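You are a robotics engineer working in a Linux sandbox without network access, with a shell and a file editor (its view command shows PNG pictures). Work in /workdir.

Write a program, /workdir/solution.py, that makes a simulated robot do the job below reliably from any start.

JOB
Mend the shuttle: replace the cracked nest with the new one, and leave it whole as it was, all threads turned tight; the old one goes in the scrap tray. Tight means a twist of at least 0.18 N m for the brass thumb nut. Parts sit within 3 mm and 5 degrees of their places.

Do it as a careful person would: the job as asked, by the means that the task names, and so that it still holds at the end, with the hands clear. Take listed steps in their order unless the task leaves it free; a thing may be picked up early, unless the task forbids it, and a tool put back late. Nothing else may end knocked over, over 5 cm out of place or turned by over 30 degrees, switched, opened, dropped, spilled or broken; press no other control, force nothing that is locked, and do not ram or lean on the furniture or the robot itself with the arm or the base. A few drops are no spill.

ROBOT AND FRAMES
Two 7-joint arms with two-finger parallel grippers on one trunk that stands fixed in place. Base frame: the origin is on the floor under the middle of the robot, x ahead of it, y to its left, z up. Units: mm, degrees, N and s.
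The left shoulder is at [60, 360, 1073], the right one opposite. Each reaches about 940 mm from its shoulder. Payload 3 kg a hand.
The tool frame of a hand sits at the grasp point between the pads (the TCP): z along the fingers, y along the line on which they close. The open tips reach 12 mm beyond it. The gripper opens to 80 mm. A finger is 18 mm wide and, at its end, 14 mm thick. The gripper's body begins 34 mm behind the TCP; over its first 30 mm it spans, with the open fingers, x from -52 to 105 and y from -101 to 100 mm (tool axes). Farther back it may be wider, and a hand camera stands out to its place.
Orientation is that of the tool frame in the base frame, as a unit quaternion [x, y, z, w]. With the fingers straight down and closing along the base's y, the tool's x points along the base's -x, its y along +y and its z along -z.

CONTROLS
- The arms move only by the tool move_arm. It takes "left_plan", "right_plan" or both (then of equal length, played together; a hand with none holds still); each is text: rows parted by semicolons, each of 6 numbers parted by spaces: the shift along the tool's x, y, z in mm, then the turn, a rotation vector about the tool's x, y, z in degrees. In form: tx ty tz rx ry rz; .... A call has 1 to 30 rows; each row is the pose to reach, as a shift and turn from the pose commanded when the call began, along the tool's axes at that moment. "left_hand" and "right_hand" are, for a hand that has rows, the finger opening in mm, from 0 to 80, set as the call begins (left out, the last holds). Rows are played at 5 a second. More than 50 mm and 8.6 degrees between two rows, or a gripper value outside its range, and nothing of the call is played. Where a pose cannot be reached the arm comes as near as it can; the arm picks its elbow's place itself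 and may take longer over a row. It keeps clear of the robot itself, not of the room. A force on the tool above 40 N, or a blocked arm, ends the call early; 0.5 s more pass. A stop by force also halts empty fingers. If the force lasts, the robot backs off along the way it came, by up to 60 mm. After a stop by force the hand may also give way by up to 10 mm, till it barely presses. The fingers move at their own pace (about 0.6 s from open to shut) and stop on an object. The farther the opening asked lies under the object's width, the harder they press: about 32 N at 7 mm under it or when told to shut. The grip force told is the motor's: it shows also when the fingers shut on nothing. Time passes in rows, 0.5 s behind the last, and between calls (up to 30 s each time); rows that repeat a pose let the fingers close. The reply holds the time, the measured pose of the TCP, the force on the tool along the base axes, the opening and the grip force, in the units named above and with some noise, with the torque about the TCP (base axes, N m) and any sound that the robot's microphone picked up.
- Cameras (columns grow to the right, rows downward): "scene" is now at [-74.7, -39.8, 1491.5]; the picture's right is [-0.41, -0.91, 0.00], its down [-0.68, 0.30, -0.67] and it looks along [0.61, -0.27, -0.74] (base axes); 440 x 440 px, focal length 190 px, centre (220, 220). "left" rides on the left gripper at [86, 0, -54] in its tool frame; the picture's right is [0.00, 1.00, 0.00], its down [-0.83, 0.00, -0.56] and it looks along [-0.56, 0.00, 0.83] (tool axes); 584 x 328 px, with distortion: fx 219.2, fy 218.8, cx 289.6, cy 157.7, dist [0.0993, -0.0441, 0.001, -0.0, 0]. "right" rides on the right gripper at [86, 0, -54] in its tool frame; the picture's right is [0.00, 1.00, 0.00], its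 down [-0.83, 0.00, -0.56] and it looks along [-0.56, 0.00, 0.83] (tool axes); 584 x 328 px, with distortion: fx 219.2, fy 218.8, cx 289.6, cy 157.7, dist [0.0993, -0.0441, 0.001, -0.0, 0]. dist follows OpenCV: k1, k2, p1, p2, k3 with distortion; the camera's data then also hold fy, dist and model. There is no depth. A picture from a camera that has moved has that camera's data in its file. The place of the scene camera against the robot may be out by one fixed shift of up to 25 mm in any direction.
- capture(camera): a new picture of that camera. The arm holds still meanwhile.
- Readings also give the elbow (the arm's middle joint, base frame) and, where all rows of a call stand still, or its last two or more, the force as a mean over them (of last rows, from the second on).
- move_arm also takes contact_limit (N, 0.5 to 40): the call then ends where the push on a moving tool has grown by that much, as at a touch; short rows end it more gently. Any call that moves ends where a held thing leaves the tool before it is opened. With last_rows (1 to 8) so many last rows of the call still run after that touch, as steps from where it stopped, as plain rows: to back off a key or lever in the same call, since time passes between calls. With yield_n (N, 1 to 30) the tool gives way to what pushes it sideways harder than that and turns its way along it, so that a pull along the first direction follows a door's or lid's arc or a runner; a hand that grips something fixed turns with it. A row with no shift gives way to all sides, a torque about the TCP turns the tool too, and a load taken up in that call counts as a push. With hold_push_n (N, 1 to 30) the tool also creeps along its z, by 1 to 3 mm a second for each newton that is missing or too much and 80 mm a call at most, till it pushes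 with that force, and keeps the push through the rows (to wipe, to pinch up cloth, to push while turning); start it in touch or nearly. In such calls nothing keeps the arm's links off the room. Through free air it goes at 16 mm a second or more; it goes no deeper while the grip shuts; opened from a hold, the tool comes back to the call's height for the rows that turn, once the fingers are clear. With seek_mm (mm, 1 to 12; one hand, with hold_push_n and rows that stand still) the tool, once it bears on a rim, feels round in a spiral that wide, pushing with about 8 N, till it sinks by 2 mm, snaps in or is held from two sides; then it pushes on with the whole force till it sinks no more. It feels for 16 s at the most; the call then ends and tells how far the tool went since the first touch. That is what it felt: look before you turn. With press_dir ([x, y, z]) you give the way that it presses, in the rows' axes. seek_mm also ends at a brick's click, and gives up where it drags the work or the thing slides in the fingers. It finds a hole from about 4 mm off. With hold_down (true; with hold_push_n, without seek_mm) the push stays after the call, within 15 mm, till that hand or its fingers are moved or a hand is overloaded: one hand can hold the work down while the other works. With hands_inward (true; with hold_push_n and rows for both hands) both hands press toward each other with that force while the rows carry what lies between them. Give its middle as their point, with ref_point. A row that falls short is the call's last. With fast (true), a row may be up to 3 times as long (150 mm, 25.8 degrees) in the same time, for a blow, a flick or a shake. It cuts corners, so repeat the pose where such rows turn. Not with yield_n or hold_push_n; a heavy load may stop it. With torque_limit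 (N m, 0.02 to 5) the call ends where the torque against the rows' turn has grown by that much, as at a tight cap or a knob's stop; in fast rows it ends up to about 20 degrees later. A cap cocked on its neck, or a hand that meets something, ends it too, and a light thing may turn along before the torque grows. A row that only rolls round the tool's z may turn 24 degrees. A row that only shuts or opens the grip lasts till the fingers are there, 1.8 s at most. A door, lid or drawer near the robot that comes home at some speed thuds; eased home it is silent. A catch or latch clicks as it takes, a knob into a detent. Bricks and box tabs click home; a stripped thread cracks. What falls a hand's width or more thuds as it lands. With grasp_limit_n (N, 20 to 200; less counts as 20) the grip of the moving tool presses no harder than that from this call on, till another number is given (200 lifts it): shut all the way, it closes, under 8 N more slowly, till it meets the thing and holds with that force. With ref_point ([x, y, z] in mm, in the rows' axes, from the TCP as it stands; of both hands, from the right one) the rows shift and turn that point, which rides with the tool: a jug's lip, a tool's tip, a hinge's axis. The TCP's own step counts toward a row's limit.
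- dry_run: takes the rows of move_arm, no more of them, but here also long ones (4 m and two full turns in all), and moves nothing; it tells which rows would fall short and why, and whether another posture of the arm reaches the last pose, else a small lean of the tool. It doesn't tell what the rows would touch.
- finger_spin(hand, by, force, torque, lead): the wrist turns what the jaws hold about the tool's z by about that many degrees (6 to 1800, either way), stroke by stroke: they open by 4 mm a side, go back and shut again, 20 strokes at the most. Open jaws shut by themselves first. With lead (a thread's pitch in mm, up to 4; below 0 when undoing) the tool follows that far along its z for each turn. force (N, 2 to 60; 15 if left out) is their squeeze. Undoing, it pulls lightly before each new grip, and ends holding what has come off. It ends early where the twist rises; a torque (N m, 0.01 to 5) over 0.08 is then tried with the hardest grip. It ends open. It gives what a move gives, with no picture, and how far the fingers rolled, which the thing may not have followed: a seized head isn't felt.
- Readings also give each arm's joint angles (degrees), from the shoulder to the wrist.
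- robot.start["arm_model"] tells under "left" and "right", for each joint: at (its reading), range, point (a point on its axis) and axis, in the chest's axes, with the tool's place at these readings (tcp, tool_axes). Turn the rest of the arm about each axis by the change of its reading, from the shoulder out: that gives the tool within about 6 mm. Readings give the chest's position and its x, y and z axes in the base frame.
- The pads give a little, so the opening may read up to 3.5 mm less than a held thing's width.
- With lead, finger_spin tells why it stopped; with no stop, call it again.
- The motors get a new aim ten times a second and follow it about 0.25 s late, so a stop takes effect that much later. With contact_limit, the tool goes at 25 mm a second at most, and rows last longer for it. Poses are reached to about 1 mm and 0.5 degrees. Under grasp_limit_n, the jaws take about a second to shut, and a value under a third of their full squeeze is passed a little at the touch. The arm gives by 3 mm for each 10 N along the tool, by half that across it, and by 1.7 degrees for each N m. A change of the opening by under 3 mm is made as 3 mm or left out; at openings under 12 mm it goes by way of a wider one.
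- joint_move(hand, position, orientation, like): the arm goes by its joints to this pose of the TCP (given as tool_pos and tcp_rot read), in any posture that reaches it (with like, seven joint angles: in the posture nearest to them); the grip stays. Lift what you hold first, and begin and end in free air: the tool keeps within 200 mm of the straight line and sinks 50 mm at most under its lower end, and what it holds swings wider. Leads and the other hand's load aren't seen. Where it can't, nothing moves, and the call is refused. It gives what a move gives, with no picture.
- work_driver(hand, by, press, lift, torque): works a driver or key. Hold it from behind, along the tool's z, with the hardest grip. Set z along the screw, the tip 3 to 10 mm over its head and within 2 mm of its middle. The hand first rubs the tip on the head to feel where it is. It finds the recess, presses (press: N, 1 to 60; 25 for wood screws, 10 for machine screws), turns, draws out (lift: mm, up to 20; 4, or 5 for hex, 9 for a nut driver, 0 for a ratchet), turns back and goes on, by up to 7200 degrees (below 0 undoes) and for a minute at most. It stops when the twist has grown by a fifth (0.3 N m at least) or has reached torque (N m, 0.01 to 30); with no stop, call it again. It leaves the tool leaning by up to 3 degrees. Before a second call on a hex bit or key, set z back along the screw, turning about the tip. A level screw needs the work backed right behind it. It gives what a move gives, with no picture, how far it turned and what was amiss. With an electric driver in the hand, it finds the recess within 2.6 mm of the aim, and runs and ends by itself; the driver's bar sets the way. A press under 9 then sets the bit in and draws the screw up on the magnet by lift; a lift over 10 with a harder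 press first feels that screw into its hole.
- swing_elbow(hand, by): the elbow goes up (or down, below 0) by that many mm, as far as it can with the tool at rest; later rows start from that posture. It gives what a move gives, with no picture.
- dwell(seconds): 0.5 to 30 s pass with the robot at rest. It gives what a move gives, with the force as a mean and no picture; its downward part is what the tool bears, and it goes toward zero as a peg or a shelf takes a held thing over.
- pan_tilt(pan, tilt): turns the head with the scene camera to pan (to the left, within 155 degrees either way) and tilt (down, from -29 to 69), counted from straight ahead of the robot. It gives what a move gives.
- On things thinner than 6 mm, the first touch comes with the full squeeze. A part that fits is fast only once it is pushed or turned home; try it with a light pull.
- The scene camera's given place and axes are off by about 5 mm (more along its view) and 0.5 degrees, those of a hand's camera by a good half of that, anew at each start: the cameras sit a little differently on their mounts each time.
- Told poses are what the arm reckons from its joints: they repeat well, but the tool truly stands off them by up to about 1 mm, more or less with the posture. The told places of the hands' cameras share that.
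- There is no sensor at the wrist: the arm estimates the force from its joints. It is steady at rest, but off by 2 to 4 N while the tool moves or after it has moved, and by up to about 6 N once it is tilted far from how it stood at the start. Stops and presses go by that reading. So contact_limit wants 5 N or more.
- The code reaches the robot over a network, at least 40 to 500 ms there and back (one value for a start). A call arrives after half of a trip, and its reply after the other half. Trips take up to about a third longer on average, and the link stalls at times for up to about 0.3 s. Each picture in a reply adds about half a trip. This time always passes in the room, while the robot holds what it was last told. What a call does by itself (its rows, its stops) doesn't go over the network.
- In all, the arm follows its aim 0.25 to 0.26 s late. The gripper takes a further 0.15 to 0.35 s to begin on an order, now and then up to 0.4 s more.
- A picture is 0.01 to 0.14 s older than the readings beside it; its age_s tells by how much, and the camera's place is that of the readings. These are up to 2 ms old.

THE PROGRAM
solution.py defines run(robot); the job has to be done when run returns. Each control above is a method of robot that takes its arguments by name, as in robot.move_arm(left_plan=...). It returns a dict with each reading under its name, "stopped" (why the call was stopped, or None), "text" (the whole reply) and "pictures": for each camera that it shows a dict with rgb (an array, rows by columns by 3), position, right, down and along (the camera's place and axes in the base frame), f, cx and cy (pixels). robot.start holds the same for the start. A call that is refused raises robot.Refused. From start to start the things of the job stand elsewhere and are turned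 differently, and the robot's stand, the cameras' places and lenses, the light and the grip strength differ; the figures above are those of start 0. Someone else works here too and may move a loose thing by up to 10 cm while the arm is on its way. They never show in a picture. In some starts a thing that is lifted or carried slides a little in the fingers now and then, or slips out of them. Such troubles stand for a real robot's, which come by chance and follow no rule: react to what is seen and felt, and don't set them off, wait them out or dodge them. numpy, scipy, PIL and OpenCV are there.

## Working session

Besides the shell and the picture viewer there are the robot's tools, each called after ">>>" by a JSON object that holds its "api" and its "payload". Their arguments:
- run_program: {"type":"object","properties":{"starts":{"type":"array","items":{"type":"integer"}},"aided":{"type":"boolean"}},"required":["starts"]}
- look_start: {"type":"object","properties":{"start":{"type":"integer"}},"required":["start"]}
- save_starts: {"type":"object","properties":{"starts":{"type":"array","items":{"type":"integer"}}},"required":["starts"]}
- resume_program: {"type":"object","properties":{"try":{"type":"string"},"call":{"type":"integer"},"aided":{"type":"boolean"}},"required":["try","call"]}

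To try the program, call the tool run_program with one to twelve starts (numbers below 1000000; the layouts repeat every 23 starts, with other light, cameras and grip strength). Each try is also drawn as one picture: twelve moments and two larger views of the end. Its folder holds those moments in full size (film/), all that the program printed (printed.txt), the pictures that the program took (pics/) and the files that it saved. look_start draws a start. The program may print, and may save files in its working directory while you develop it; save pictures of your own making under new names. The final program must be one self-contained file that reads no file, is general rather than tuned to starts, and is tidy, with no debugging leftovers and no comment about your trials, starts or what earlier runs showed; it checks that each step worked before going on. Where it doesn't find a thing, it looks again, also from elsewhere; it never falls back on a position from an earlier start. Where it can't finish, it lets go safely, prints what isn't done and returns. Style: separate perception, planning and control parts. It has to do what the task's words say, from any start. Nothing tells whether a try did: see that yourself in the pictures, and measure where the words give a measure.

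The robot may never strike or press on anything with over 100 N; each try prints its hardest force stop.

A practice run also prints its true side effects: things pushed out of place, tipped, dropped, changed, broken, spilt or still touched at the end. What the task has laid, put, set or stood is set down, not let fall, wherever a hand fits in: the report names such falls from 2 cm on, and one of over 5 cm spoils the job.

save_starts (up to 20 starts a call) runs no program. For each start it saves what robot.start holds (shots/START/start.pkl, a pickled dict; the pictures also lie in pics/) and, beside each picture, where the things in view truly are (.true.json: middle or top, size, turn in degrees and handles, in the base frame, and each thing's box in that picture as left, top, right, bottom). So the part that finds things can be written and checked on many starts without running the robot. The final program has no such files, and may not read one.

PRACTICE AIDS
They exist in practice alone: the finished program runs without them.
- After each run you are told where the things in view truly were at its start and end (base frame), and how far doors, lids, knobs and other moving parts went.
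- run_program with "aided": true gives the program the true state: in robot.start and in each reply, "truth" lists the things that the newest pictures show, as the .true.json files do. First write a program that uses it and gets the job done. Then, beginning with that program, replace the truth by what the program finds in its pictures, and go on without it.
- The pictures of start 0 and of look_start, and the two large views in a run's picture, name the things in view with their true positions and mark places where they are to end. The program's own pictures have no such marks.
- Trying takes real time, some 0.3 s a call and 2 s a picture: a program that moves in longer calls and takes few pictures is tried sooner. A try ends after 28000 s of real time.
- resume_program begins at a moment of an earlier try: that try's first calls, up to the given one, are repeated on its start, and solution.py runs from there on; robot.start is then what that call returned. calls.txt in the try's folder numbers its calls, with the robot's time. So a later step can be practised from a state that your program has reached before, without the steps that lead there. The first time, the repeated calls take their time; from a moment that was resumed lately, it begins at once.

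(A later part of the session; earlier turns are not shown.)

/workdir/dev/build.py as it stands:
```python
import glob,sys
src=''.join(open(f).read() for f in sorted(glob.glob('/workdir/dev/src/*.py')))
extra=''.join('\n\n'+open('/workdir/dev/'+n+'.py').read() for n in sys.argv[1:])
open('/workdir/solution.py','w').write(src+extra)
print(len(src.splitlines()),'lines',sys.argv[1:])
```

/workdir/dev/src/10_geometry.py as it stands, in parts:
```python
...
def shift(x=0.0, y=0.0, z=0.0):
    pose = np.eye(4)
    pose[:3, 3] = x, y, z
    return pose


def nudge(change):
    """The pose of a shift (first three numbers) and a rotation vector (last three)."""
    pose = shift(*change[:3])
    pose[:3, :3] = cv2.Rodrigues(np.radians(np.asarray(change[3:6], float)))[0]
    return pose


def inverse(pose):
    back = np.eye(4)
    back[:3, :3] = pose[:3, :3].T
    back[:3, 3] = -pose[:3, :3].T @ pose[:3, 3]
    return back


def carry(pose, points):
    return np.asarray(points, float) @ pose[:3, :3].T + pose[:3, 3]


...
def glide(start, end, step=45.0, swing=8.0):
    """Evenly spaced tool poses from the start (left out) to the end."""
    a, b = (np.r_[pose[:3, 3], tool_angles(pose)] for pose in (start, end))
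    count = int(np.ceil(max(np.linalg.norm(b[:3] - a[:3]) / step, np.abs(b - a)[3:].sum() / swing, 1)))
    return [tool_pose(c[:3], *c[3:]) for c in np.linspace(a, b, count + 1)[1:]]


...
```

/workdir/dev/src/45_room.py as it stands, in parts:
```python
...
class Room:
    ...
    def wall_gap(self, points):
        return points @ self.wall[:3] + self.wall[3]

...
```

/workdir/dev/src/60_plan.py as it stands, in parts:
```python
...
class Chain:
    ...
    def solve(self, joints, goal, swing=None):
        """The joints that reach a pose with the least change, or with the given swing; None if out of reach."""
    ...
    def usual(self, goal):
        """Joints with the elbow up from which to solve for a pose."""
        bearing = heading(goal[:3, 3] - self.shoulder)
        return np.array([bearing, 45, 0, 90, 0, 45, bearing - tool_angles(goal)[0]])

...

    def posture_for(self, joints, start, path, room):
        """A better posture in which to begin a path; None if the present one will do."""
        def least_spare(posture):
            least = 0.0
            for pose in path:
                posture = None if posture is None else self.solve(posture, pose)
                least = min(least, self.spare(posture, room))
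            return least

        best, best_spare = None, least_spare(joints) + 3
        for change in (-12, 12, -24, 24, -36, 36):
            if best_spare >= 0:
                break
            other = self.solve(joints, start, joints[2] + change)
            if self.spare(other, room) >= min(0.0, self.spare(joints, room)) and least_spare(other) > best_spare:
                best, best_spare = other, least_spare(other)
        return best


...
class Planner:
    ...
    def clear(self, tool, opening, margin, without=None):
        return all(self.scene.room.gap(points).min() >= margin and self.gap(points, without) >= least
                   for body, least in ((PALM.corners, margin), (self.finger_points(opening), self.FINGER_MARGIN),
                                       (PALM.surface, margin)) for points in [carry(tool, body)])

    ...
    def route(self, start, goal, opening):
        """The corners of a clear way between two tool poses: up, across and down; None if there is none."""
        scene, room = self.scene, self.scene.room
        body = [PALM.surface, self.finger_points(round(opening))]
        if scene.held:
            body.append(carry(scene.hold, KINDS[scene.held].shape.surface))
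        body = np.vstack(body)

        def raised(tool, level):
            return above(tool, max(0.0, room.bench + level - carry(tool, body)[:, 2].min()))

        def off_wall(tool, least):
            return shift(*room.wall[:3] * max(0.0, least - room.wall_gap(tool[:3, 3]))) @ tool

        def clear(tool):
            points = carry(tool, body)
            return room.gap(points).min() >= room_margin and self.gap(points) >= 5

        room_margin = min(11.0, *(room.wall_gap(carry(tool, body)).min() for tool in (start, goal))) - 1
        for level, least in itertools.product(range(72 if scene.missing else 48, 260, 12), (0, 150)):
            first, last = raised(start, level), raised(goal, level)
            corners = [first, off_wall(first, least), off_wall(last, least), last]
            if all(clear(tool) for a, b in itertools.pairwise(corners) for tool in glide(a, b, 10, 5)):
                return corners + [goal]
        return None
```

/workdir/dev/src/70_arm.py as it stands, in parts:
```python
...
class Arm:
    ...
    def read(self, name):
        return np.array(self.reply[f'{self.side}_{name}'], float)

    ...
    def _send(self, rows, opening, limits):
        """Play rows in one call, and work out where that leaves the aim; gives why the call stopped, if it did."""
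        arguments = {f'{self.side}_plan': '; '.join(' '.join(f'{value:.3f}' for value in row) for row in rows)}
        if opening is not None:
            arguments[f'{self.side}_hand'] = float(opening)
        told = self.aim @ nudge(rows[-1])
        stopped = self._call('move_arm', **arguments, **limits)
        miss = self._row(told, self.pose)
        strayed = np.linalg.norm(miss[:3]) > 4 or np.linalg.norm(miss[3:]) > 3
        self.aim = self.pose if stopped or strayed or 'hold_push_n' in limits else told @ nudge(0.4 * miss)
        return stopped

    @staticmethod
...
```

View /workdir/runs/021_start4/film.png

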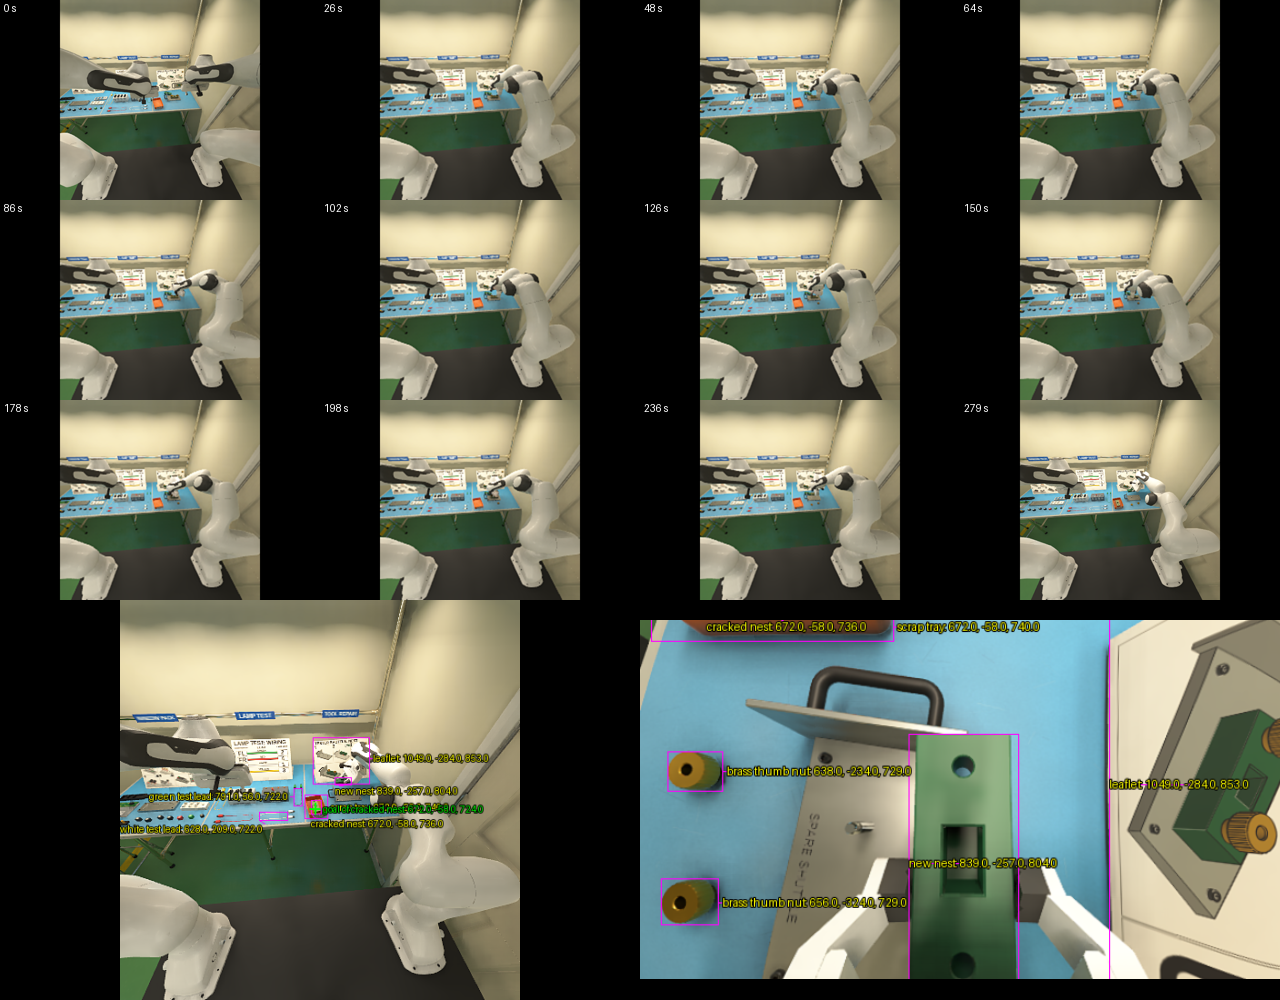

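```bash
cd /workdir && python - <<'EOF'
p='dev/src/60_plan.py'; s=open(p).read()
s=s.replace('''    def posture_for(self, joints, start, path, room):''','''    def stretches_to(self, goal):
        """Whether the arm gets to a pose at all before its elbow is straight."""
        joints = self.solve(self.usual(goal), goal, 0.0)
        return joints is not None and joints[3] > 36

    def posture_for(self, joints, start, path, room):''')
a=s.index("        room_margin = min(11.0")
s=s[:a]+'''        def ways(level, least):
            """Turning on the way, or only at its end, or only at its beginning."""
            first, last = raised(start, level), raised(goal, level)
            a, b = off_wall(first, least), off_wall(last, least)
            across = shift(*(b - a)[:3, 3])
            for middle in ([], [raised(across @ a, level)], [raised(inverse(across) @ b, level)]):
                yield [first, a, *middle, b, last]

        room_margin = min(11.0, *(room.wall_gap(carry(tool, body)).min() for tool in (start, goal))) - 1
        for level, least in itertools.product(range(72 if scene.missing else 48, 260, 12), (0, 150)):
            for corners in ways(level, least):
                legs = [leg for leg in itertools.pairwise(corners) if not np.allclose(*leg)]
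                if (all(clear(tool) for leg in legs for tool in glide(*leg, 10, 5))
                        and all(self.chain.stretches_to(tool) for leg in legs for tool in glide(*leg, 45, 12))):
                    return corners + [goal]
        return None
'''
open(p,'w').write(s)
p='dev/src/70_arm.py'; s=open(p).read()
s=s.replace('''        self.aim = self.pose if stopped or strayed or 'hold_push_n' in limits else told @ nudge(0.4 * miss)
        return stopped
''','''        if strayed and not stopped and 'hold_push_n' not in limits:
            stopped = 'the arm fell short of its aim'
        self.aim = self.pose if stopped or 'hold_push_n' in limits else told @ nudge(0.4 * miss)
        return stopped
''')
s=s.replace("strayed = np.linalg.norm(miss[:3]) > 4 or np.linalg.norm(miss[3:]) > 3","strayed = np.linalg.norm(miss[:3]) > 5 or np.linalg.norm(miss[3:]) > 4")
open(p,'w').write(s)
EOF
python dev/build.py debug; grep -h -o "| *[a-z].*\|right hand out.*" runs/021_*/log.txt | grep -v "stopped in row" | cut -c1-150 | sort | uniq -c | sort -rn | head; grep -h "touch_down\|SEEK\|gauge" runs/021_start11/log.txt runs/021_start15/log.txt | cut -c1-80 | tr '\n' ';'; grep -A14 NIP_UP runs/021_start11/log.txt | grep torque_limit | cut -c1-130
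```

```text
1808 lines ['debug']
      1 right hand out of reach, approached as far as the arm can: row 5 (row 5: the arm is stretched; short by 9.0 mm and 7.0 degrees)
  31.9 #15    . gauge first nut -0.2 (0.1s); 129.5 #57    . touch_down 0.2 (0.0s); 142.6 #63    . gauge second nut 0.1 (0.0s); 238.1 #102    . touch_down -0.2 (0.0s); 271.3 #118    . touch_down -0.1 (0.0s); 306.3 #136    . touch_down 0.2 (0.0s); 311.0 #139    . gauge new nest 0.1 (0.0s); 339.0 #156    . touch_down 0.7 (0.0s); 446.1 #199    . gauge first nut 0.2 (0.1s); 471.6 #214    . touch_down 1.0 (0.0s); 576.8 #257    . gauge second nut 0.0 (0.0s); 583.5 #261    . gauge new nest -0.2 (0.1s); 583.5 #261    . gauge first nut -0.3 (0.1s); 583.5 #261    . gauge second nut -0.1 (0.1s);  25.6 #15    . gauge first nut -0.0 (0.1s); 110.3 #58    . touch_down 0.6 (0.0s); 122.2 #64    . gauge second nut 0.2 (0.0s); 208.3 #106    . touch_down 0.5 (0.0s); 234.7 #122    . touch_down -0.0 (0.0s); 262.8 #139    . touch_down 0.4 (0.0s); 266.7 #142    . gauge new nest 0.3 (0.0s); 283.4 #154    . touch_down 0.8 (0.0s); 375.0 #197    . gauge first nut 0.1 (0.0s); 424.4 #187    move_ plan=4 torque_limit=0.54 -> [ 769.9 -282.7  770.6] [-38.1  -0.3   0. ] w 26.6 g 35.5 F [0.8, -4.0, 0.1] Tz 0.
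 430.9 #190    move_ plan=8 torque_limit=0.21 -> [ 770.1 -282.5  770.5] [54.3 -0.  -0. ] w 26.6 g 34.6 F [0.8, 0.4, 0.7] Tz -0.08 
 436.7 #193    move_ plan=4 torque_limit=0.54 -> [ 769.8 -282.9  770.4] [-37.4  -0.1  -0. ] w 26.6 g 35.3 F [0.3, -0.1, 0.6] Tz 0.
 441.9 #196    move_ plan=8 torque_limit=0.21 -> [ 770.1 -282.8  770.7] [55.4 -0.  -0. ] w 26.6 g 34.9 F [0.8, 1.0, -0.2] Tz -0.09
 556.0 #245    move_ plan=4 torque_limit=0.54 -> [ 769.7 -206.4  770.5] [-37.7   0.1   0.1] w 26.6 g 34.7 F [0.5, 0.4, -0.3] Tz 0.
 561.6 #248    move_ plan=8 torque_limit=0.21 -> [ 770.  -206.8  770.8] [57.  -0.2 -0. ] w 26.6 g 34.8 F [-1.1, 0.3, 1.7] Tz -0.02
 567.4 #251    move_ plan=4 torque_limit=0.54 -> [ 770.3 -207.2  770.5] [-37.4   0.   -0.1] w 26.6 g 35.1 F [1.2, -0.6, 1.0] Tz 0.
 572.4 #254    move_ plan=8 torque_limit=0.21 -> [ 770.2 -206.7  770.5] [55.5 -0.  -0. ] w 26.6 g 35.1 F [2.9, -0.1, -0.4] Tz -0.2
```

>>> {"api": "run_program", "payload": {"starts": [4,9,15,10,17,5], "aided": true}}

```text
start 4: the program ran to its end; ended at 294 s after 137 calls; force stops 0; side effects: nest new is still touched; picture: runs/022_start4/film.png
truly, at the start (base frame, mm): new nest middle [864.0, -220.0, 732.0], turned -114.0 degrees; brass thumb nut middle [770.0, -257.0, 765.0], turned -90.0 degrees; brass thumb nut middle [770.0, -333.0, 765.0], turned -90.0 degrees; cracked nest middle [770.0, -295.0, 744.0], turned -90.0 degrees; scrap tray top [672.0, -58.0, 724.0], turned -81.0 degrees; white plug middle [605.0, 92.0, 726.0], turned 180.0 degrees; white plug middle [651.0, 92.0, 726.0], turned -180.0 degrees; white test lead middle [628.0, 209.0, 722.0]; scrap tray middle [672.0, -58.0, 740.0], turned -81.0 degrees
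truly, at the end (base frame, mm): new nest middle [864.0, -220.0, 786.0], turned -114.0 degrees; brass thumb nut middle [656.0, -343.0, 729.0], turned 92.0 degrees; cracked nest middle [671.0, -58.0, 736.0], turned 9.0 degrees; scrap tray top [672.0, -58.0, 724.0], turned -81.0 degrees; leaflet middle [1049.0, -284.0, 853.0], turned -85.0 degrees; scrap tray middle [672.0, -58.0, 740.0], turned -81.0 degrees; green plug middle [908.0, 33.0, 726.0], turned -90.0 degrees; green test lead middle [791.0, 56.0, 722.0]; green plug middle [908.0, 79.0, 726.0], turned -90.0 degrees; white test lead middle [628.0, 209.0, 722.0]; power lever middle [772.0, 207.0, 811.0], turned to -22.0 degrees (shut -22.0, open 22.0); white plug middle [651.0, 92.0, 726.0], turned -180.0 degrees; white plug middle [605.0, 92.0, 726.0], turned 180.0 degrees
truly, parts that move: power lever turns from -22 (shut) to 22 (open) degrees: -22 at the start, -22 to -22 on the way, -22 at the end
220s #102 Trouble: the second nut slipped out of the fingers
294s #137 Trouble: there is no clear way for the hand
294s #137 Trouble: there is no clear way for the hand
294s #137 Trouble: there is no clear way for the hand
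294s #137 Trouble: there is no clear way for the hand
294s #137 Trouble: there is no clear way for the hand
294s #137 Trouble: there is no clear way for the hand
294s #137 Trouble: there is no clear way for the hand
294s #137 Trouble: there is no clear way for the hand
294s #137 Stopped: there is no clear way for the hand
294s #137 Not done: the new nest is not on the shuttle; the first nut is not tight on the new nest; the second nut is not tight on the new nest

start 9: the program ran to its end; ended at 680 s after 321 calls; force stops 1, the hardest at 40 N; side effects: none; picture: runs/022_start9/film.png
truly, at the start (base frame, mm): new nest middle [694.0, -470.0, 732.0], turned 29.0 degrees; brass thumb nut middle [770.0, -207.0, 765.0], turned -90.0 degrees; brass thumb nut middle [770.0, -283.0, 765.0], turned -90.0 degrees; cracked nest middle [770.0, -245.0, 744.0], turned -90.0 degrees; scrap tray top [703.0, -32.0, 724.0], turned -70.0 degrees; white plug middle [605.0, 142.0, 726.0], turned 180.0 degrees; white plug middle [651.0, 142.0, 726.0], turned -180.0 degrees; scrap tray middle [703.0, -32.0, 740.0], turned -70.0 degrees; white test lead middle [628.0, 259.0, 722.0]; power lever middle [772.0, 257.0, 811.0], turned to -22.0 degrees (shut -22.0, open 22.0); green test lead middle [791.0, 106.0, 722.0]
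truly, at the end (base frame, mm): new nest middle [770.0, -245.0, 744.0], turned -90.0 degrees; brass thumb nut middle [770.0, -207.0, 765.0], turned 22.0 degrees; brass thumb nut middle [770.0, -283.0, 765.0], turned 22.0 degrees; cracked nest middle [702.0, -32.0, 736.0], turned -145.0 degrees; scrap tray top [703.0, -32.0, 724.0], turned -70.0 degrees; scrap tray middle [703.0, -32.0, 740.0], turned -70.0 degrees; white test lead middle [628.0, 259.0, 722.0]; white plug middle [605.0, 142.0, 726.0], turned 180.0 degrees; power lever middle [772.0, 257.0, 811.0], turned to -22.0 degrees (shut -22.0, open 22.0); white plug middle [651.0, 142.0, 726.0], turned -180.0 degrees; green test lead middle [791.0, 106.0, 722.0]; leaflet middle [1022.0, -214.0, 853.0], turned -79.0 degrees
truly, parts that move: power lever turns from -22 (shut) to 22 (open) degrees: -22 at the start, -22 to -22 on the way, -22 at the end
315s #141 Trouble: the new nest does not go down over the studs
520s #243 Trouble: stopped in row 2 (right hand): the force on the tool passed its limit at 40 N (the readings are from after the stop); the commanded pose is now the measured one
679s #321 The shuttle is mended.

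start 15: the program ran to its end; ended at 508 s after 262 calls; force stops 0; side effects: none; picture: runs/022_start15/film.png
truly, at the start (base frame, mm): new nest middle [878.0, -218.0, 732.0], turned 40.0 degrees; brass thumb nut middle [770.0, -207.0, 765.0], turned -90.0 degrees; brass thumb nut middle [770.0, -283.0, 765.0], turned -90.0 degrees; cracked nest middle [770.0, -245.0, 744.0], turned -90.0 degrees; scrap tray top [732.0, -29.0, 724.0], turned -52.0 degrees; white plug middle [605.0, 142.0, 726.0], turned 180.0 degrees; white plug middle [651.0, 142.0, 726.0], turned -180.0 degrees; white test lead middle [628.0, 259.0, 722.0]; scrap tray middle [732.0, -29.0, 740.0], turned -52.0 degrees; power lever middle [772.0, 257.0, 811.0], turned to -22.0 degrees (shut -22.0, open 22.0); green test lead middle [791.0, 106.0, 722.0]
truly, at the end (base frame, mm): new nest middle [770.0, -245.0, 744.0], turned 90.0 degrees; brass thumb nut middle [770.0, -207.0, 765.0], turned 21.0 degrees; brass thumb nut middle [770.0, -283.0, 765.0], turned 37.0 degrees; cracked nest middle [732.0, -29.0, 736.0], turned -142.0 degrees; scrap tray top [732.0, -29.0, 724.0], turned -52.0 degrees; scrap tray middle [732.0, -29.0, 740.0], turned -52.0 degrees; white test lead middle [628.0, 259.0, 722.0]; white plug middle [605.0, 142.0, 726.0], turned 180.0 degrees; power lever middle [772.0, 257.0, 811.0], turned to -22.0 degrees (shut -22.0, open 22.0); white plug middle [651.0, 142.0, 726.0], turned -180.0 degrees; green test lead middle [791.0, 106.0, 722.0]
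truly, parts that move: power lever turns from -22 (shut) to 22 (open) degrees: -22 at the start, -22 to -22 on the way, -22 at the end
508s #262 The shuttle is mended.

start 10: the program ran to its end; ended at 506 s after 267 calls; force stops 0; side effects: none; picture: runs/022_start10/film.png
truly, at the start (base frame, mm): new nest middle [657.0, -432.0, 732.0], turned -16.0 degrees; brass thumb nut middle [770.0, -207.0, 765.0], turned -90.0 degrees; brass thumb nut middle [770.0, -283.0, 765.0], turned -90.0 degrees; cracked nest middle [770.0, -245.0, 744.0], turned -90.0 degrees; scrap tray top [813.0, -40.0, 724.0], turned -112.0 degrees; white plug middle [651.0, 142.0, 726.0], turned -180.0 degrees; white plug middle [605.0, 142.0, 726.0], turned 180.0 degrees; power lever middle [772.0, 257.0, 811.0], turned to -22.0 degrees (shut -22.0, open 22.0); scrap tray middle [813.0, -40.0, 740.0], turned -112.0 degrees; green test lead middle [791.0, 106.0, 722.0]; white test lead middle [628.0, 259.0, 722.0]; green plug middle [908.0, 83.0, 726.0], turned -90.0 degrees; green plug middle [908.0, 129.0, 726.0], turned -90.0 degrees
truly, at the end (base frame, mm): new nest middle [770.0, -245.0, 744.0], turned 90.0 degrees; brass thumb nut middle [770.0, -207.0, 765.0], turned 21.0 degrees; brass thumb nut middle [770.0, -283.0, 765.0], turned 21.0 degrees; cracked nest middle [803.0, -35.0, 736.0], turned 158.0 degrees; scrap tray top [813.0, -40.0, 724.0], turned -112.0 degrees; scrap tray middle [813.0, -40.0, 740.0], turned -112.0 degrees; white test lead middle [628.0, 259.0, 722.0]; white plug middle [605.0, 142.0, 726.0], turned 180.0 degrees; power lever middle [772.0, 257.0, 811.0], turned to -22.0 degrees (shut -22.0, open 22.0); white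 plug middle [651.0, 142.0, 726.0], turned -180.0 degrees; green test lead middle [791.0, 106.0, 722.0]
truly, parts that move: power lever turns from -22 (shut) to 22 (open) degrees: -22 at the start, -22 to -22 on the way, -22 at the end
506s #267 The shuttle is mended.

start 17: the program ran to its end; ended at 724 s after 343 calls; force stops 1, the hardest at 40 N; side effects: none; picture: runs/022_start17/film.png
truly, at the start (base frame, mm): new nest middle [900.0, -343.0, 732.0], turned -128.0 degrees; brass thumb nut middle [770.0, -207.0, 765.0], turned -90.0 degrees; brass thumb nut middle [770.0, -283.0, 765.0], turned -90.0 degrees; cracked nest middle [770.0, -245.0, 744.0], turned -90.0 degrees; scrap tray top [678.0, -37.0, 724.0], turned -69.0 degrees; power lever middle [772.0, 257.0, 811.0], turned to -22.0 degrees (shut -22.0, open 22.0); white plug middle [651.0, 142.0, 726.0], turned -180.0 degrees; white plug middle [605.0, 142.0, 726.0], turned 180.0 degrees; green test lead middle [791.0, 106.0, 722.0]; scrap tray middle [678.0, -37.0, 740.0], turned -69.0 degrees; white test lead middle [628.0, 259.0, 722.0]; green plug middle [908.0, 129.0, 726.0], turned -90.0 degrees; green plug middle [908.0, 83.0, 726.0], turned -90.0 degrees
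truly, at the end (base frame, mm): new nest middle [770.0, -245.0, 744.0], turned -90.0 degrees; brass thumb nut middle [770.0, -207.0, 765.0], turned 19.0 degrees; brass thumb nut middle [770.0, -283.0, 765.0], turned 24.0 degrees; cracked nest middle [676.0, -38.0, 736.0], turned -159.0 degrees; scrap tray top [678.0, -37.0, 724.0], turned -69.0 degrees; scrap tray middle [678.0, -37.0, 740.0], turned -69.0 degrees; white test lead middle [628.0, 259.0, 722.0]; white plug middle [605.0, 142.0, 726.0], turned 180.0 degrees; power lever middle [772.0, 257.0, 811.0], turned to -22.0 degrees (shut -22.0, open 22.0); white plug middle [651.0, 142.0, 726.0], turned -180.0 degrees; green test lead middle [791.0, 106.0, 722.0]
truly, parts that move: power lever turns from -22 (shut) to 22 (open) degrees: -22 at the start, -22 to -22 on the way, -22 at the end
289s #137 Trouble: the new nest cannot be set down as it is held
304s #143 Trouble: nothing bears the new nest
320s #150 Trouble: nothing bears the new nest
336s #157 Trouble: nothing bears the new nest
351s #163 Trouble: nothing bears the new nest
366s #169 Trouble: nothing bears the new nest
572s #272 Trouble: stopped in row 2 (right hand): the force on the tool passed its limit at 40 N (the readings are from after the stop); the commanded pose is now the measured one
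723s #343 The shuttle is mended.

start 5: the program ran to its end; ended at 479 s after 256 calls; force stops 0; side effects: none; picture: runs/022_start5/film.png
truly, at the start (base frame, mm): new nest middle [743.0, -422.0, 732.0], turned 33.0 degrees; brass thumb nut middle [770.0, -207.0, 765.0], turned -90.0 degrees; brass thumb nut middle [770.0, -283.0, 765.0], turned -90.0 degrees; cracked nest middle [770.0, -245.0, 744.0], turned -90.0 degrees; scrap tray top [682.0, -30.0, 724.0], turned -103.0 degrees; white plug middle [605.0, 142.0, 726.0], turned 180.0 degrees; white plug middle [651.0, 142.0, 726.0], turned -180.0 degrees; scrap tray middle [682.0, -30.0, 740.0], turned -103.0 degrees; white test lead middle [628.0, 259.0, 722.0]; power lever middle [772.0, 257.0, 811.0], turned to -22.0 degrees (shut -22.0, open 22.0); green test lead middle [791.0, 106.0, 722.0]
truly, at the end (base frame, mm): new nest middle [770.0, -245.0, 744.0], turned 90.0 degrees; brass thumb nut middle [770.0, -207.0, 765.0], turned 18.0 degrees; brass thumb nut middle [770.0, -283.0, 765.0], turned 35.0 degrees; cracked nest middle [681.0, -29.0, 736.0], turned 167.0 degrees; scrap tray top [682.0, -30.0, 724.0], turned -103.0 degrees; scrap tray middle [682.0, -30.0, 740.0], turned -103.0 degrees; white test lead middle [628.0, 259.0, 722.0]; white plug middle [605.0, 142.0, 726.0], turned 180.0 degrees; power lever middle [772.0, 257.0, 811.0], turned to -22.0 degrees (shut -22.0, open 22.0); white plug middle [651.0, 142.0, 726.0], turned -180.0 degrees; green test lead middle [791.0, 106.0, 722.0]
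truly, parts that move: power lever turns from -22 (shut) to 22 (open) degrees: -22 at the start, -22 to -22 on the way, -22 at the end
479s #256 The shuttle is mended.
```

```bash
cd /workdir && cat > dev/lg.sh <<'EOF'
#!/bin/bash
# usage: lg.sh run from to [width]
awk -v a=$2 -v b=$3 '{n=substr($2,2)+0} n>=a && n<=b' /workdir/runs/$1/log.txt | sed -E 's/ +/ /g; s/j3,4 \[[^]]*\] ey [-0-9.]+//; s/\([0-9.]+s\)//; s/stopped in row ([0-9]+) \(right hand\):/STOP r\1/; s/; the commanded.*//; s/ERR tray \[[^]]*\]//; s/move_ plan=/m/' | cut -c1-${4:-190}
EOF
chmod +x dev/lg.sh; dev/lg.sh 022_start9 122 156; echo; dev/lg.sh 022_start9 232 246
```

```text
 269.4 #122 joint -> [715.4 -25.4 796.1] [21.1 0.5 -0.1] w 51.8 g 0.0 F [-1.1, -0.6, -2.3] Tz -0.04  
 274.3 #123 m20 hand=80.0 -> [ 712.8 -113. 796. ] [-108.4 0.3 0.1] w 79.8 g 0.0 F [-2.3, 0.4, -2.1] Tz 0.02  
 277.4 #124 m11 -> [ 702.8 -468.3 790.5] [-108.7 -0.2 -0. ] w 79.8 g 0.0 F [-0.7, 1.6, -0.2] Tz -0.08  
 277.4 #125 . observe green 0.89  
 277.4 #125 . grasp new nest [ 704.4 -464.7 735. ] [-108.7 -0. -0. ] off [-12. -0. 3.] op 80 
 279.6 #126 m1 hand=80.0 -> [ 703.7 -464.6 790.7] [-108.7 -0.2 -0. ] w 79.8 g 0.1 F [-1.0, 0.3, -1.7] Tz 0.02  
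 282.6 #127 m2 contact_limit=8 -> [ 703.8 -464.4 735. ] [-108.7 -0.2 -0. ] w 79.8 g 0.1 F [-2.4, 1.7, 1.2] Tz 0.05  
 282.6 #128 . observe green 0.81  
 285.9 #129 m2 hand=0.0 -> [ 703.8 -464.4 735.4] [-108.7 -0.2 -0. ] w 41.0 g 33.4 F [-2.3, 1.1, -0.7] Tz 0.07  
 289.0 #130 m2 contact_limit=15 -> [ 703.6 -464.8 790.6] [-108.8 -0.2 -0. ] w 41.0 g 34.2 F [-1.9, 1.5, -2.8] Tz -0.01  
 289.0 #131 . in_hand 0.85 [-6.8 -0.4 3.4] axis [ 0.3 -0.3 -57.3] 
 289.0 #131 . observe  
 295.0 #132 m20 -> [ 755.7 -301.1 788.6] [47. 0. 0.4] w 41.0 g 33.9 F [-2.1, 1.3, -2.1] Tz 0.03  
 297.4 #133 m7 -> [ 769.9 -251.2 788.4] [94.2 0.3 0.5] w 41.0 g 33.7 F [-2.9, 3.2, -0.8] Tz 0.08  
 297.4 #134 . in_hand 0.85 [-7.1 -0.5 3.6] axis [ 0.1 -0. -57.3] 
 297.4 #134 . observe shuttle 0.86 [ 770. -244.6 719.7] h90.1 t0.0, brass 0.94, brass 0.97  
 299.2 #135 m1 -> [ 769.7 -251.4 786.2] [94.6 0.2 -0. ] w 41.0 g 33.3 F [-1.3, -0.2, -0.1] Tz 0.0  
 300.3 #136 m1 -> [ 769.8 -251.3 786.5] [94.6 0.2 -0. ] w 41.0 g 34.1 F [-1.5, -0.2, -0.2] Tz 0.01  
 301.4 #137 m1 -> [ 769.8 -251.4 786.1] [94.8 -0.2 0.3] w 41.0 g 33.9 F [0.2, 2.9, -0.2] Tz 0.02  
 302.5 #138 m1 -> [ 769.7 -251.5 786.1] [94.6 -0.2 0.2] w 41.0 g 34.2 F [0.3, 2.9, -0.4] Tz 0.03  
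 304.1 #139 m10 contact_limit=6 -> [ 770.9 -251.1 777.6] [94.5 -0.3 0.3] w 40.4 g 31.6 F [-2.5, 2.3, -3.1] Tz 0.03  STOP r1 the force on the tool changed by as much as was asked
 304.1 #139 . touch_down 30.3 
 304.1 #139 SEEK
 314.0 #140 m2 hold_push_n=8 seek_mm=4 -> [ 773. -250.1 774.2] [94.3 0.8 0.3] w 39.8 g 30.1 F [1.4, 1.8, 0.4] Tz 0.01  the right tool went since the first touch: [1.8, 1.4, -2.4] | STOP r2 i
 315.3 #141 m10 contact_limit=6 -> [ 773.1 -250.1 774.2] [94.3 0.8 0.3] w 39.8 g 30.3 F [0.7, 1.8, 0.6] Tz 0.03  STOP r1 the force on the tool changed by as much as was asked
 315.3 #141 . touch_down 26.9 
 315.3 #141 PRINT Trouble: the new nest does not go down over the studs
 315.3 #141 BACK_OFF
 319.0 #142 m14 contact_limit=12 -> [ 773.2 -250.3 801.8] [94.3 0.7 0.4] w 39.8 g 29.5 F [-2.8, -1.0, -3.0] Tz -0.02  
 319.0 #142 SET_ASIDE
 319.0 #142 SET_DOWN
 321.7 #143 m9 -> [ 763.2 -407.4 783.7] [90.2 0.3 0.2] w 39.8 g 29.7 F [-1.6, 1.3, -2.2] Tz 0.03  
 321.7 #144 . in_hand 0.60 [-10.4 -0.5 4. ] axis [ -0. 0. -57.3] 
 321.7 #144 . observe  
 323.8 #145 m1 -> [ 763.2 -407.3 783.3] [90.2 0.3 0.2] w 39.8 g 30.0 F [-2.5, 1.6, -1.6] Tz 0.05  
 326.7 #146 m10 contact_limit=6 -> [ 763.6 -407.9 742.1] [90.2 -0.3 0.2] w 39.8 g 29.9 F [-0.9, 2.5, -1.0] Tz 0.08  STOP r3 the force on the tool changed by as much as was asked
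 326.7 #146 . touch_down 6.4 
 328.0 #147 m1 hand=51.8 -> [ 763.6 -407.8 742.2] [90.2 -0.3 0.2] w 51.8 g 0.0 F [-1.1, 2.6, -0.4] Tz 0.08  
 331.0 #148 m2 contact_limit=15 -> [ 763.1 -407.3 797.3] [90.2 -0.3 0.2] w 51.8 g 0.0 F [-1.4, 1.8, -2.1] Tz -0.04  
 331.0 #149 . observe green 0.90  
 331.0 #149 FIT new nest
 331.0 #149 PICK_UP new nest
 331.0 #149 . grasp new nest [ 763.5 -400.1 735. ] [90.2 -0. 0. ] off [0. 0. 3.] op 57 
 333.0 #150 m2 hand=57.0 -> [ 763.5 -399.5 789.8] [89.8 0.2 0.1] w 56.9 g 0.1 F [-0.9, -0.8, -1.3] Tz 0.06  
 333.0 #151 . anywhere brass 0.00 None 
 333.0 #151 . observe green 0.89, brass 0.58  
 333.0 #151 . grasp new nest [ 763.5 -400. 735. ] [90.1 -0. 0. ] off [0. 0. 3.] op 57 
 334.7 #152 m1 hand=57.0 -> [ 763.6 -399.3 790. ] [89.8 0.2 0.1] w 56.9 g 0.0 F [-0.8, -0.8, -1.4] Tz 0.05  
 337.7 #153 m2 contact_limit=8 -> [ 763.7 -400.3 734.8] [89.8 0.1 -0.4] w 56.9 g 0.0 F [-1.8, 1.8, -0.7] Tz 0.06  
 337.7 #154 . observe green 0.86  
 340.5 #155 m2 hand=0.0 -> [ 763.7 -400.2 735. ] [89.8 0.1 -0.4] w 39.8 g 34.1 F [-1.8, 2.0, -0.8] Tz 0.07  
 343.6 #156 m2 contact_limit=15 -> [ 763.6 -400.2 790.5] [89.8 0.1 -0.4] w 39.8 g 34.3 F [-1.5, 2.3, -2.0] Tz 0.08  

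 498.9 #232 m2 contact_limit=15 -> [ 637.2 -184.9 789.5] [60.2 0. 0.3] w 27.0 g 33.9 F [-2.1, -0.2, -1.7] Tz -0.02  
 498.9 #233 . in_hand 0.89 [-0.8 -0. 2.4] axis [ 0.3 -0.1 -57.3] 
 498.9 #233 . anywhere olive 0.54 [711.4 -12. 736. ] h13.0 t0.0 
 498.9 #233 . observe olive 0.80 ERR old nest [19.2 48. 0. ] 
 502.8 #234 m9 -> [ 770.1 -208. 789.1] [119.7 0.4 -0. ] w 27.0 g 34.1 F [0.0, 1.1, -2.0] Tz -0.02  
 502.8 #235 . in_hand 0.91 [-0.6 -0.1 2.3] axis [ 0.3 -0.1 -57.3] 
 502.8 #235 . observe shuttle 0.69 [ 770.2 -244.8 720. ] h89.9 t0.0 ERR old nest [19.2 48. 0. ] 
 504.4 #236 m1 -> [ 770.4 -207. 786.9] [120.1 0.4 -0. ] w 27.0 g 33.8 F [-1.3, 0.7, -1.9] Tz 0.01  
 505.5 #237 m1 -> [ 770.4 -207.6 786.8] [120.3 -0. 0.3] w 27.0 g 34.0 F [-2.1, 1.5, -4.0] Tz 0.01  
 507.7 #238 m10 contact_limit=6 -> [ 770.6 -208. 777.6] [120.1 0. 0.2] w 27.0 g 34.0 F [-0.7, 0.8, 0.2] Tz -0.01  STOP r7 the force on the tool changed by as much as was asked
 507.7 #238 . touch_down 0.8 
 512.6 #239 m20 hold_push_n=5 -> [ 769.4 -206.2 776.8] [-40.1 0. 0.3] w 27.0 g 34.4 F [-6.9, 1.4, 4.0] Tz 0.13  
 514.8 #240 m7 hold_push_n=5 -> [ 770.3 -206.2 776.5] [-95.8 -0.2 -0. ] w 27.0 g 33.8 F [-6.1, 2.5, 3.4] Tz 0.17  
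 517.1 #241 m8 contact_limit=6 -> [ 770.2 -206.2 776.5] [-95.8 -0.2 -0. ] w 27.0 g 33.7 F [-2.8, 1.9, -0.3] Tz 0.16  STOP r7 the force on the tool changed by as much as was asked
 518.2 #242 m1 -> [ 770.3 -206.2 776.5] [-95.7 -0.1 0.1] w 27.0 g 33.7 F [-4.9, 3.2, 0.3] Tz 0.16  
 518.2 #242 SCRAP old nest
 518.2 #242 PICK_UP old nest
 518.2 #242 . grasp old nest [734.2 22. 742. ] [21.4 -0. -0. ] off [0. 0. 6.] op 57 
 519.9 #243 m2 -> [ 770.1 -206.6 778.1] [-95.7 -0.2 -0. ] w 27.0 g 34.6 F [2.0, 0.9, -3.6] Tz 0.09  stops so far: 1, the hardest at 40 N | STOP r2 the force on the tool passed its limit at 4
 519.9 #243 PRINT Trouble: STOP r2 the force on the tool passed its limit at 40 N (the readings are from after the stop)
 519.9 #243 BACK_OFF
 521.4 #244 m1 hand=39.0 -> [ 770.1 -206.6 778.2] [-95.7 -0.2 -0. ] w 39.0 g 0.0 F [-2.8, 0.6, -0.5] Tz 0.08  stops so far: 1, the hardest at 40 N
 523.1 #245 m1 contact_limit=15 -> [ 769.4 -206.8 801. ] [-95.7 -0.2 -0. ] w 39.0 g 0.0 F [-2.5, 2.1, -1.7] Tz -0.09  stops so far: 1, the hardest at 40 N
 523.1 #245 SCRAP old nest
 523.1 #245 PICK_UP old nest
 523.1 #245 . grasp old nest [734.2 22. 742. ] [21.4 -0. -0. ] off [0. 0. 6.] op 57 
 527.4 #246 m16 hand=57.0 -> [734.3 22.4 797.2] [21.4 0.1 0.1] w 57.0 g 0.1 F [-1.2, -1.0, -1.6] Tz 0.04  stops so far: 1, the hardest at 40 N
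```

```bash
cd /workdir && dev/lg.sh 022_start17 122 152; dev/lg.sh 022_start17 168 182; echo; grep -n "ERR old" runs/022_start17/log.txt | head -3 | cut -c1-200; dev/lg.sh 022_start4 98 112
```

```text
 260.7 #122 m10 contact_limit=6 -> [682. -37.4 742.3] [21.4 0.1 0.3] w 39.7 g 39.6 F [0.0, 0.7, 0.8] Tz 0.0  STOP r8 the force on the tool changed by as much as was asked
 260.7 #122 . touch_down 0.2 
 262.1 #123 m1 hand=51.7 -> [682. -37.5 742.3] [21.4 0.1 0.3] w 51.9 g 0.0 F [0.0, 0.8, 0.7] Tz 0.01  
 265.2 #124 m2 contact_limit=15 -> [681.2 -37.6 797.7] [21.4 0.1 0.3] w 51.9 g 0.0 F [0.1, 0.3, -1.6] Tz 0.07  
 265.2 #125 . observe orange 0.83, olive 0.92  ERR new nest [ 1.7 -3. 0.1] ERR old nest [ 0.9 -1.5 0.1] 
 265.2 #125 FIT new nest
 265.2 #125 PICK_UP new nest
 265.2 #125 . grasp new nest [ 894.3 -355.4 738.1] [ 23.7 -20. -0. ] off [-9.2 0. 9.7] op 72 
 268.7 #126 m1 -> [681. -37.7 803.8] [21.4 0.1 0.3] w 51.9 g 0.0 F [0.8, 0.3, -1.4] Tz 0.01  
 272.0 #127 m12 hand=72.0 -> [ 893.3 -356.4 791.8] [ 23.5 -19.9 -0.1] w 71.9 g 0.0 F [0.5, -0.6, -0.1] Tz -0.01  
 272.0 #128 . observe green 0.92  ERR old nest [ 0.9 -1.5 0.1] 
 272.0 #128 . grasp new nest [ 893.2 -353.7 738.1] [ 23.8 -20. -0. ] off [-9.2 0. 9.7] op 72 
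 274.9 #129 m1 hand=72.0 -> [ 892.9 -354.3 792.7] [ 23.6 -19.9 0. ] w 71.9 g 0.1 F [0.3, -0.7, -1.3] Tz -0.05  
 278.0 #130 m2 contact_limit=8 -> [ 892.8 -353.9 738.1] [ 23.6 -19.9 0. ] w 71.9 g 0.2 F [0.6, 1.2, -0.1] Tz 0.0  
 278.0 #131 . observe green 0.84  ERR old nest [ 0.9 -1.5 0.1] 
 280.8 #132 m2 hand=0.0 -> [ 892.4 -353.8 738.2] [ 23.5 -20. -0.2] w 40.0 g 38.7 F [-0.5, 0.3, -1.0] Tz 0.0  
 283.9 #133 m2 contact_limit=15 -> [ 892.3 -353.2 792.5] [ 23.5 -20. -0.1] w 40.0 g 38.9 F [-0.9, 0.4, -3.0] Tz -0.01  
 283.9 #134 . in_hand 0.74 [-10.1 0.1 9.5] axis [-19.7 -0.1 -53.8] 
 283.9 #134 . observe  ERR old nest [ 0.9 -1.5 0.1] 
 286.5 #135 joint -> [ 892.2 -353.2 792.3] [ 23.5 -20. -0.1] w 40.0 g 38.9 F [-0.6, 0.0, -1.6] Tz 0.01  
 289.4 #136 m10 -> [ 770.5 -258. 790.4] [ 88.6 -20. -0.3] w 40.0 g 38.9 F [0.7, -0.3, -1.4] Tz 0.12  
 289.4 #137 . in_hand 0.91 [-3. 0. 21.5] axis [-33.2 0.6 -46.7] 
 289.4 #137 . observe shuttle 0.75 [ 770.1 -245.8 720.1] h90.0 t0.0, orange 0.83, brass 0.88, brass 0.96  ERR old nest [ 0.9 -1.5 0.1] ERR new nest [ 0.6 -2.7 -13.6] 
 289.4 #137 PRINT Trouble: the new nest cannot be set down as it is held
 289.4 #137 BACK_OFF
 292.2 #138 m5 contact_limit=12 -> [ 770.4 -257.8 800.3] [ 88.5 -19.9 -0.1] w 40.0 g 39.0 F [0.7, 1.0, -2.9] Tz 0.07  
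 292.2 #138 SET_ASIDE
 292.2 #138 SET_DOWN
 293.6 #139 m2 -> [ 770.3 -258.5 824.2] [ 88.6 -19.9 -0.2] w 40.0 g 38.6 F [-0.8, 0.5, -3.0] Tz 0.05  
 297.7 #140 m16 -> [ 749.7 -402.7 800.2] [ 0.3 -31.7 -0.6] w 40.0 g 38.2 F [-0.9, -0.1, -1.7] Tz 0.0  
 297.7 #141 . in_hand 0.86 [-3.8 0.1 21.8] axis [-33. 0.5 -46.8] 
 297.7 #141 . observe  ERR old nest [ 0.9 -1.5 0.1] ERR new nest [ 1.7 -1. -13.1] 
 299.3 #142 m1 -> [ 749.8 -402.2 800.2] [ -0.3 -31.1 -0.7] w 40.0 g 38.5 F [-0.9, -0.7, -2.1] Tz 0.08  
 303.6 #143 m10 contact_limit=6 -> [ 748.9 -402.8 745.1] [ -0.2 -31.1 -0.6] w 40.0 g 38.3 F [-0.1, -0.1, -0.4] Tz 0.08  
 303.6 #143 PRINT Trouble: nothing bears the new nest
 303.6 #143 BACK_OFF
 308.5 #144 m20 contact_limit=12 -> [ 748.6 -402.4 785.1] [ -0.2 -31.1 -0.8] w 40.0 g 38.1 F [-0.6, -0.3, -1.5] Tz -0.02  
 310.9 #145 m8 contact_limit=12 -> [ 748.8 -402.7 800.7] [ -0.3 -31.1 -0.7] w 40.0 g 38.1 F [-0.5, -0.5, -2.3] Tz -0.06  
 310.9 #145 FIT new nest
 310.9 #145 SET_ASIDE
 310.9 #145 SET_DOWN
 312.5 #146 joint -> [ 749.1 -402.8 801.3] [ -0.2 -31. -0.6] w 40.0 g 38.2 F [-0.7, -1.1, -2.1] Tz 0.03  
 313.8 #147 m2 -> [ 731.1 -402.1 800.3] [ -0. -31.1 -0.5] w 40.0 g 38.1 F [1.4, -0.1, -1.8] Tz 0.06  
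 313.8 #148 . in_hand 0.90 [-6.7 0.1 23.7] axis [-33. -0.1 -46.8] 
 313.8 #148 . observe  ERR old nest [ 0.9 -1.5 0.1] ERR new nest [ 5.1 -1.9 -13.4] 
 315.4 #149 m1 -> [ 727.7 -402.3 800.6] [ -0.3 -31.1 -0.1] w 40.0 g 38.0 F [0.2, -1.7, -1.4] Tz 0.17  
 319.8 #150 m10 contact_limit=6 -> [ 727.9 -401.8 745.7] [ -0. -31.2 0.4] w 40.0 g 38.4 F [0.7, -0.5, -0.6] Tz 0.06  
 319.8 #150 PRINT Trouble: nothing bears the new nest
 319.8 #150 BACK_OFF
 324.6 #151 m20 contact_limit=12 -> [ 728.1 -402. 785.4] [ -0. -31.2 0.4] w 40.0 g 38.2 F [-0.4, 0.5, -3.6] Tz -0.07  
 327.1 #152 m8 contact_limit=12 -> [ 727.7 -402.3 801.5] [ -0. -31.2 0.4] w 40.0 g 38.5 F [0.1, -0.8, -3.2] Tz 0.01  
 327.1 #152 SET_ASIDE
 327.1 #152 SET_DOWN
 362.1 #168 m1 -> [ 619.9 -384.4 800.7] [ -0.1 -31. 0.2] w 40.0 g 38.1 F [1.0, -0.4, -3.1] Tz -0.03  
 366.4 #169 m10 contact_limit=6 -> [ 619.7 -384.5 745.6] [ -0.1 -31.1 0.2] w 40.0 g 38.1 F [-1.7, -1.1, 0.7] Tz 0.03  
 366.4 #169 PRINT Trouble: nothing bears the new nest
 366.4 #169 BACK_OFF
 371.3 #170 m20 contact_limit=12 -> [ 620.1 -384.5 785.3] [ -0.1 -31.1 0.2] w 40.0 g 38.3 F [-0.1, -0.4, -3.4] Tz -0.13  
 373.8 #171 m8 contact_limit=12 -> [ 619. -384.5 801.5] [ -0. -31. 0.4] w 40.0 g 38.6 F [-0.8, -1.0, -4.0] Tz 0.04  
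 373.8 #171 FIT new nest
 373.8 #171 SET_ASIDE
 373.8 #171 SET_DOWN
 375.1 #172 m2 -> [ 619.9 -384.7 800.4] [ -0. -31.1 0.4] w 40.0 g 38.4 F [-0.7, -1.2, -2.3] Tz 0.02  
 375.1 #173 . in_hand 0.94 [-6.7 0.3 23.8] axis [-33. -0.2 -46.8] 
 375.1 #173 . observe brass 0.94  ERR old nest [ 0.9 -1.5 0.1] ERR new nest [ 5. -1.6 -13.3] 
 376.8 #174 m1 -> [ 619.9 -384.7 800.3] [ -0. -31. 0.4] w 40.0 g 37.7 F [-0.8, -1.2, -2.3] Tz 0.04  
 381.5 #175 m10 contact_limit=6 -> [ 620.2 -384.2 745.7] [ 0.5 -31.4 0.4] w 40.0 g 38.3 F [-0.7, -0.4, 1.8] Tz 0.04  STOP r10 the force on the tool changed by as much as was asked
 381.5 #175 . touch_down -6.8 
 382.9 #176 m1 hand=52.0 -> [ 620.1 -384.2 745.6] [ 0.5 -31.4 0.4] w 51.9 g 0.0 F [-0.9, -0.8, 1.5] Tz 0.05  
 386.0 #177 m2 contact_limit=15 -> [ 619.6 -384.4 800.4] [ 0.5 -31.3 0.4] w 51.9 g 0.1 F [-0.2, -0.7, -1.9] Tz 0.09  
 386.0 #178 . observe green 0.94, brass 0.94  ERR old nest [ 0.9 -1.5 0.1] ERR new nest [ 0.3 -1.5 0.1] 
 386.0 #178 PICK_UP new nest
 386.0 #178 . grasp new nest [ 632.3 -384.5 735.1] [ 1.1 -0. -0. ] off [0. 0. 3.] op 57 
 388.3 #179 m1 -> [ 619.8 -384.1 807.4] [ 0.5 -31.4 0.4] w 51.9 g 0.1 F [-1.1, -0.9, -2.2] Tz 0.06  
 391.6 #180 m10 hand=57.0 -> [ 632.4 -384.2 790.3] [ 0.9 -0. -0.1] w 56.8 g 0.1 F [0.1, -1.0, 0.1] Tz 0.05  
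 391.6 #181 . observe green 0.91, brass 0.96  ERR old nest [ 0.9 -1.5 0.1] ERR new nest [ 0.1 -1.4 0.1] 
 391.6 #181 . grasp new nest [ 632.1 -384.4 735.1] [ 1.1 -0. -0. ] off [0. 0. 3.] op 57 
 393.3 #182 m1 hand=57.0 -> [ 632.3 -384.2 790.3] [ 0.8 -0.1 -0.1] w 56.8 g 0.0 F [0.0, -0.9, 0.2] Tz 0.03  

15:  28.2 #15    . observe shuttle 0.80 [ 770.  -246.6  720.5] h89.9 t0.0, green 0.94 ERR old nest [ 0.  -1.6  0.5] ERR first nut [-0.  -1.6  0.5] ERR second nut [ 0.1 -1.6  0.5] ERR new nest [ 0.4 -1
71: 136.3 #64    . observe shuttle 0.77 [ 770.4 -245.7  721.4] h90.1 t0.0, green 0.92, brass 0.92 ERR old nest [ 0.4 -0.7  1.4] ERR second nut [ 0.4 -0.7  1.4] ERR tray [-0.4  2.9  0.3] ERR new nest [
111: 222.6 #102    . observe shuttle 0.84 [ 769.9 -246.4  720.2] h89.9 t0.0, brass 0.97 ERR old nest [-0.1 -1.4  0.2] ERR tray [-0.4  2.9  0.3] ERR new nest [ 1.7 -3.   0.1] (0.1s)
 213.5 #98 m10 -> [ 770. -256.2 779.6] [120.3 0.2 -0.1] w 26.4 g 34.2 F [-0.6, -0.4, 1.4] Tz 0.02  
 215.9 #99 m8 contact_limit=6 -> [ 769.5 -255.8 787.3] [120.2 0.2 -0.1] w 26.4 g 34.3 F [-0.2, -1.6, -1.3] Tz -0.1  
 217.1 #100 m1 contact_limit=15 -> [ 769.8 -256.1 796.7] [120.2 0.2 -0.1] w 26.4 g 33.7 F [-1.7, 0.5, -0.8] Tz 0.0  
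 217.1 #101 . in_hand 0.91 [ 0.3 -0.1 4.6] axis [ 0.4 0. -57.3] 
 217.1 #101 . observe shuttle 0.78 [ 769.8 -294.2 720.3] h90.1 t0.0, orange 0.99, green 0.94, brass 0.91 
 217.1 #101 SET_ASIDE
 217.1 #101 SET_DOWN
 219.9 #102 m8 -> [ 638.2 -253.2 785.4] [90. 0.1 0.1] w 0.0 g 26.4 F [1.2, -0.3, 0.9] Tz 0.0  STOP r8 the held thing left the tool
 219.9 #102 PRINT Trouble: the second nut slipped out of the fingers
 219.9 #102 BACK_OFF
 221.3 #103 m1 hand=12.0 -> [ 637.9 -253.2 785.5] [90.1 0.1 0.1] w 12.0 g 0.2 F [0.0, -1.3, -0.2] Tz 0.04  
 222.7 #104 m1 contact_limit=15 -> [ 637.5 -252.9 800.7] [90.1 0.1 0.1] w 12.0 g 0.1 F [0.4, -0.7, -1.2] Tz 0.0  
 222.7 #104 HUNT second nut
 223.7 #105 m1 -> [ 637.5 -253. 804.2] [90.1 0.1 0.1] w 12.0 g 0.1 F [-0.6, 0.6, -1.6] Tz -0.15  
 227.2 #106 m13 hand=80.0 -> [ 586.4 -253.1 870.7] [-0.1 0. -0.2] w 80.0 g 0.1 F [1.0, -0.3, 0.6] Tz 0.0  
 227.2 #107 . anywhere brass 0.73 [ 608.1 -247.7 726.2] h164.0 t180.0 
 227.2 #107 . observe orange 0.97, green 0.94, brass 0.93 ERR new nest [1.3 0.2 0.2] 
 227.2 #107 . anywhere brass 0.73 [ 608.1 -247.7 726.2] h164.0 t180.0 
 227.2 #107 . anywhere brass 0.71 [ 604.7 -248.2 732.8] h113.8 t32.8 
 227.2 #107 EXAMINE second nut
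 232.1 #108 m3 -> [ 593.4 -248. 819.8] [ 0. -0. 0.3] w 80.0 g 0.1 F [0.3, -1.2, 0.0] Tz 0.17  
 232.1 #109 . anywhere brass 0.90 [ 608. -247.5 726.2] h-40.0 t180.0 
 232.1 #109 . observe orange 0.93, green 0.93, brass 0.93 ERR new nest [1.9 0.4 0.2] 
 235.7 #110 m8 -> [ 600.1 -259.7 820.5] [55.2 -0.1 0.1] w 80.0 g 0.1 F [0.0, -0.8, 0.8] Tz 0.05  
 235.7 #111 . anywhere brass 0.69 [ 605.7 -250.2 732.1] h-14.0 t0.0 
 235.7 #111 . observe orange 0.87, brass 0.92 ERR new nest [1.9 0.4 0.2] 
 240.7 #112 m15 -> [ 599.6 -236. 820.7] [-55. -0.1 -0.1] w 80.0 g 0.0 F [-0.5, -1.6, 1.2] Tz 0.06  
```

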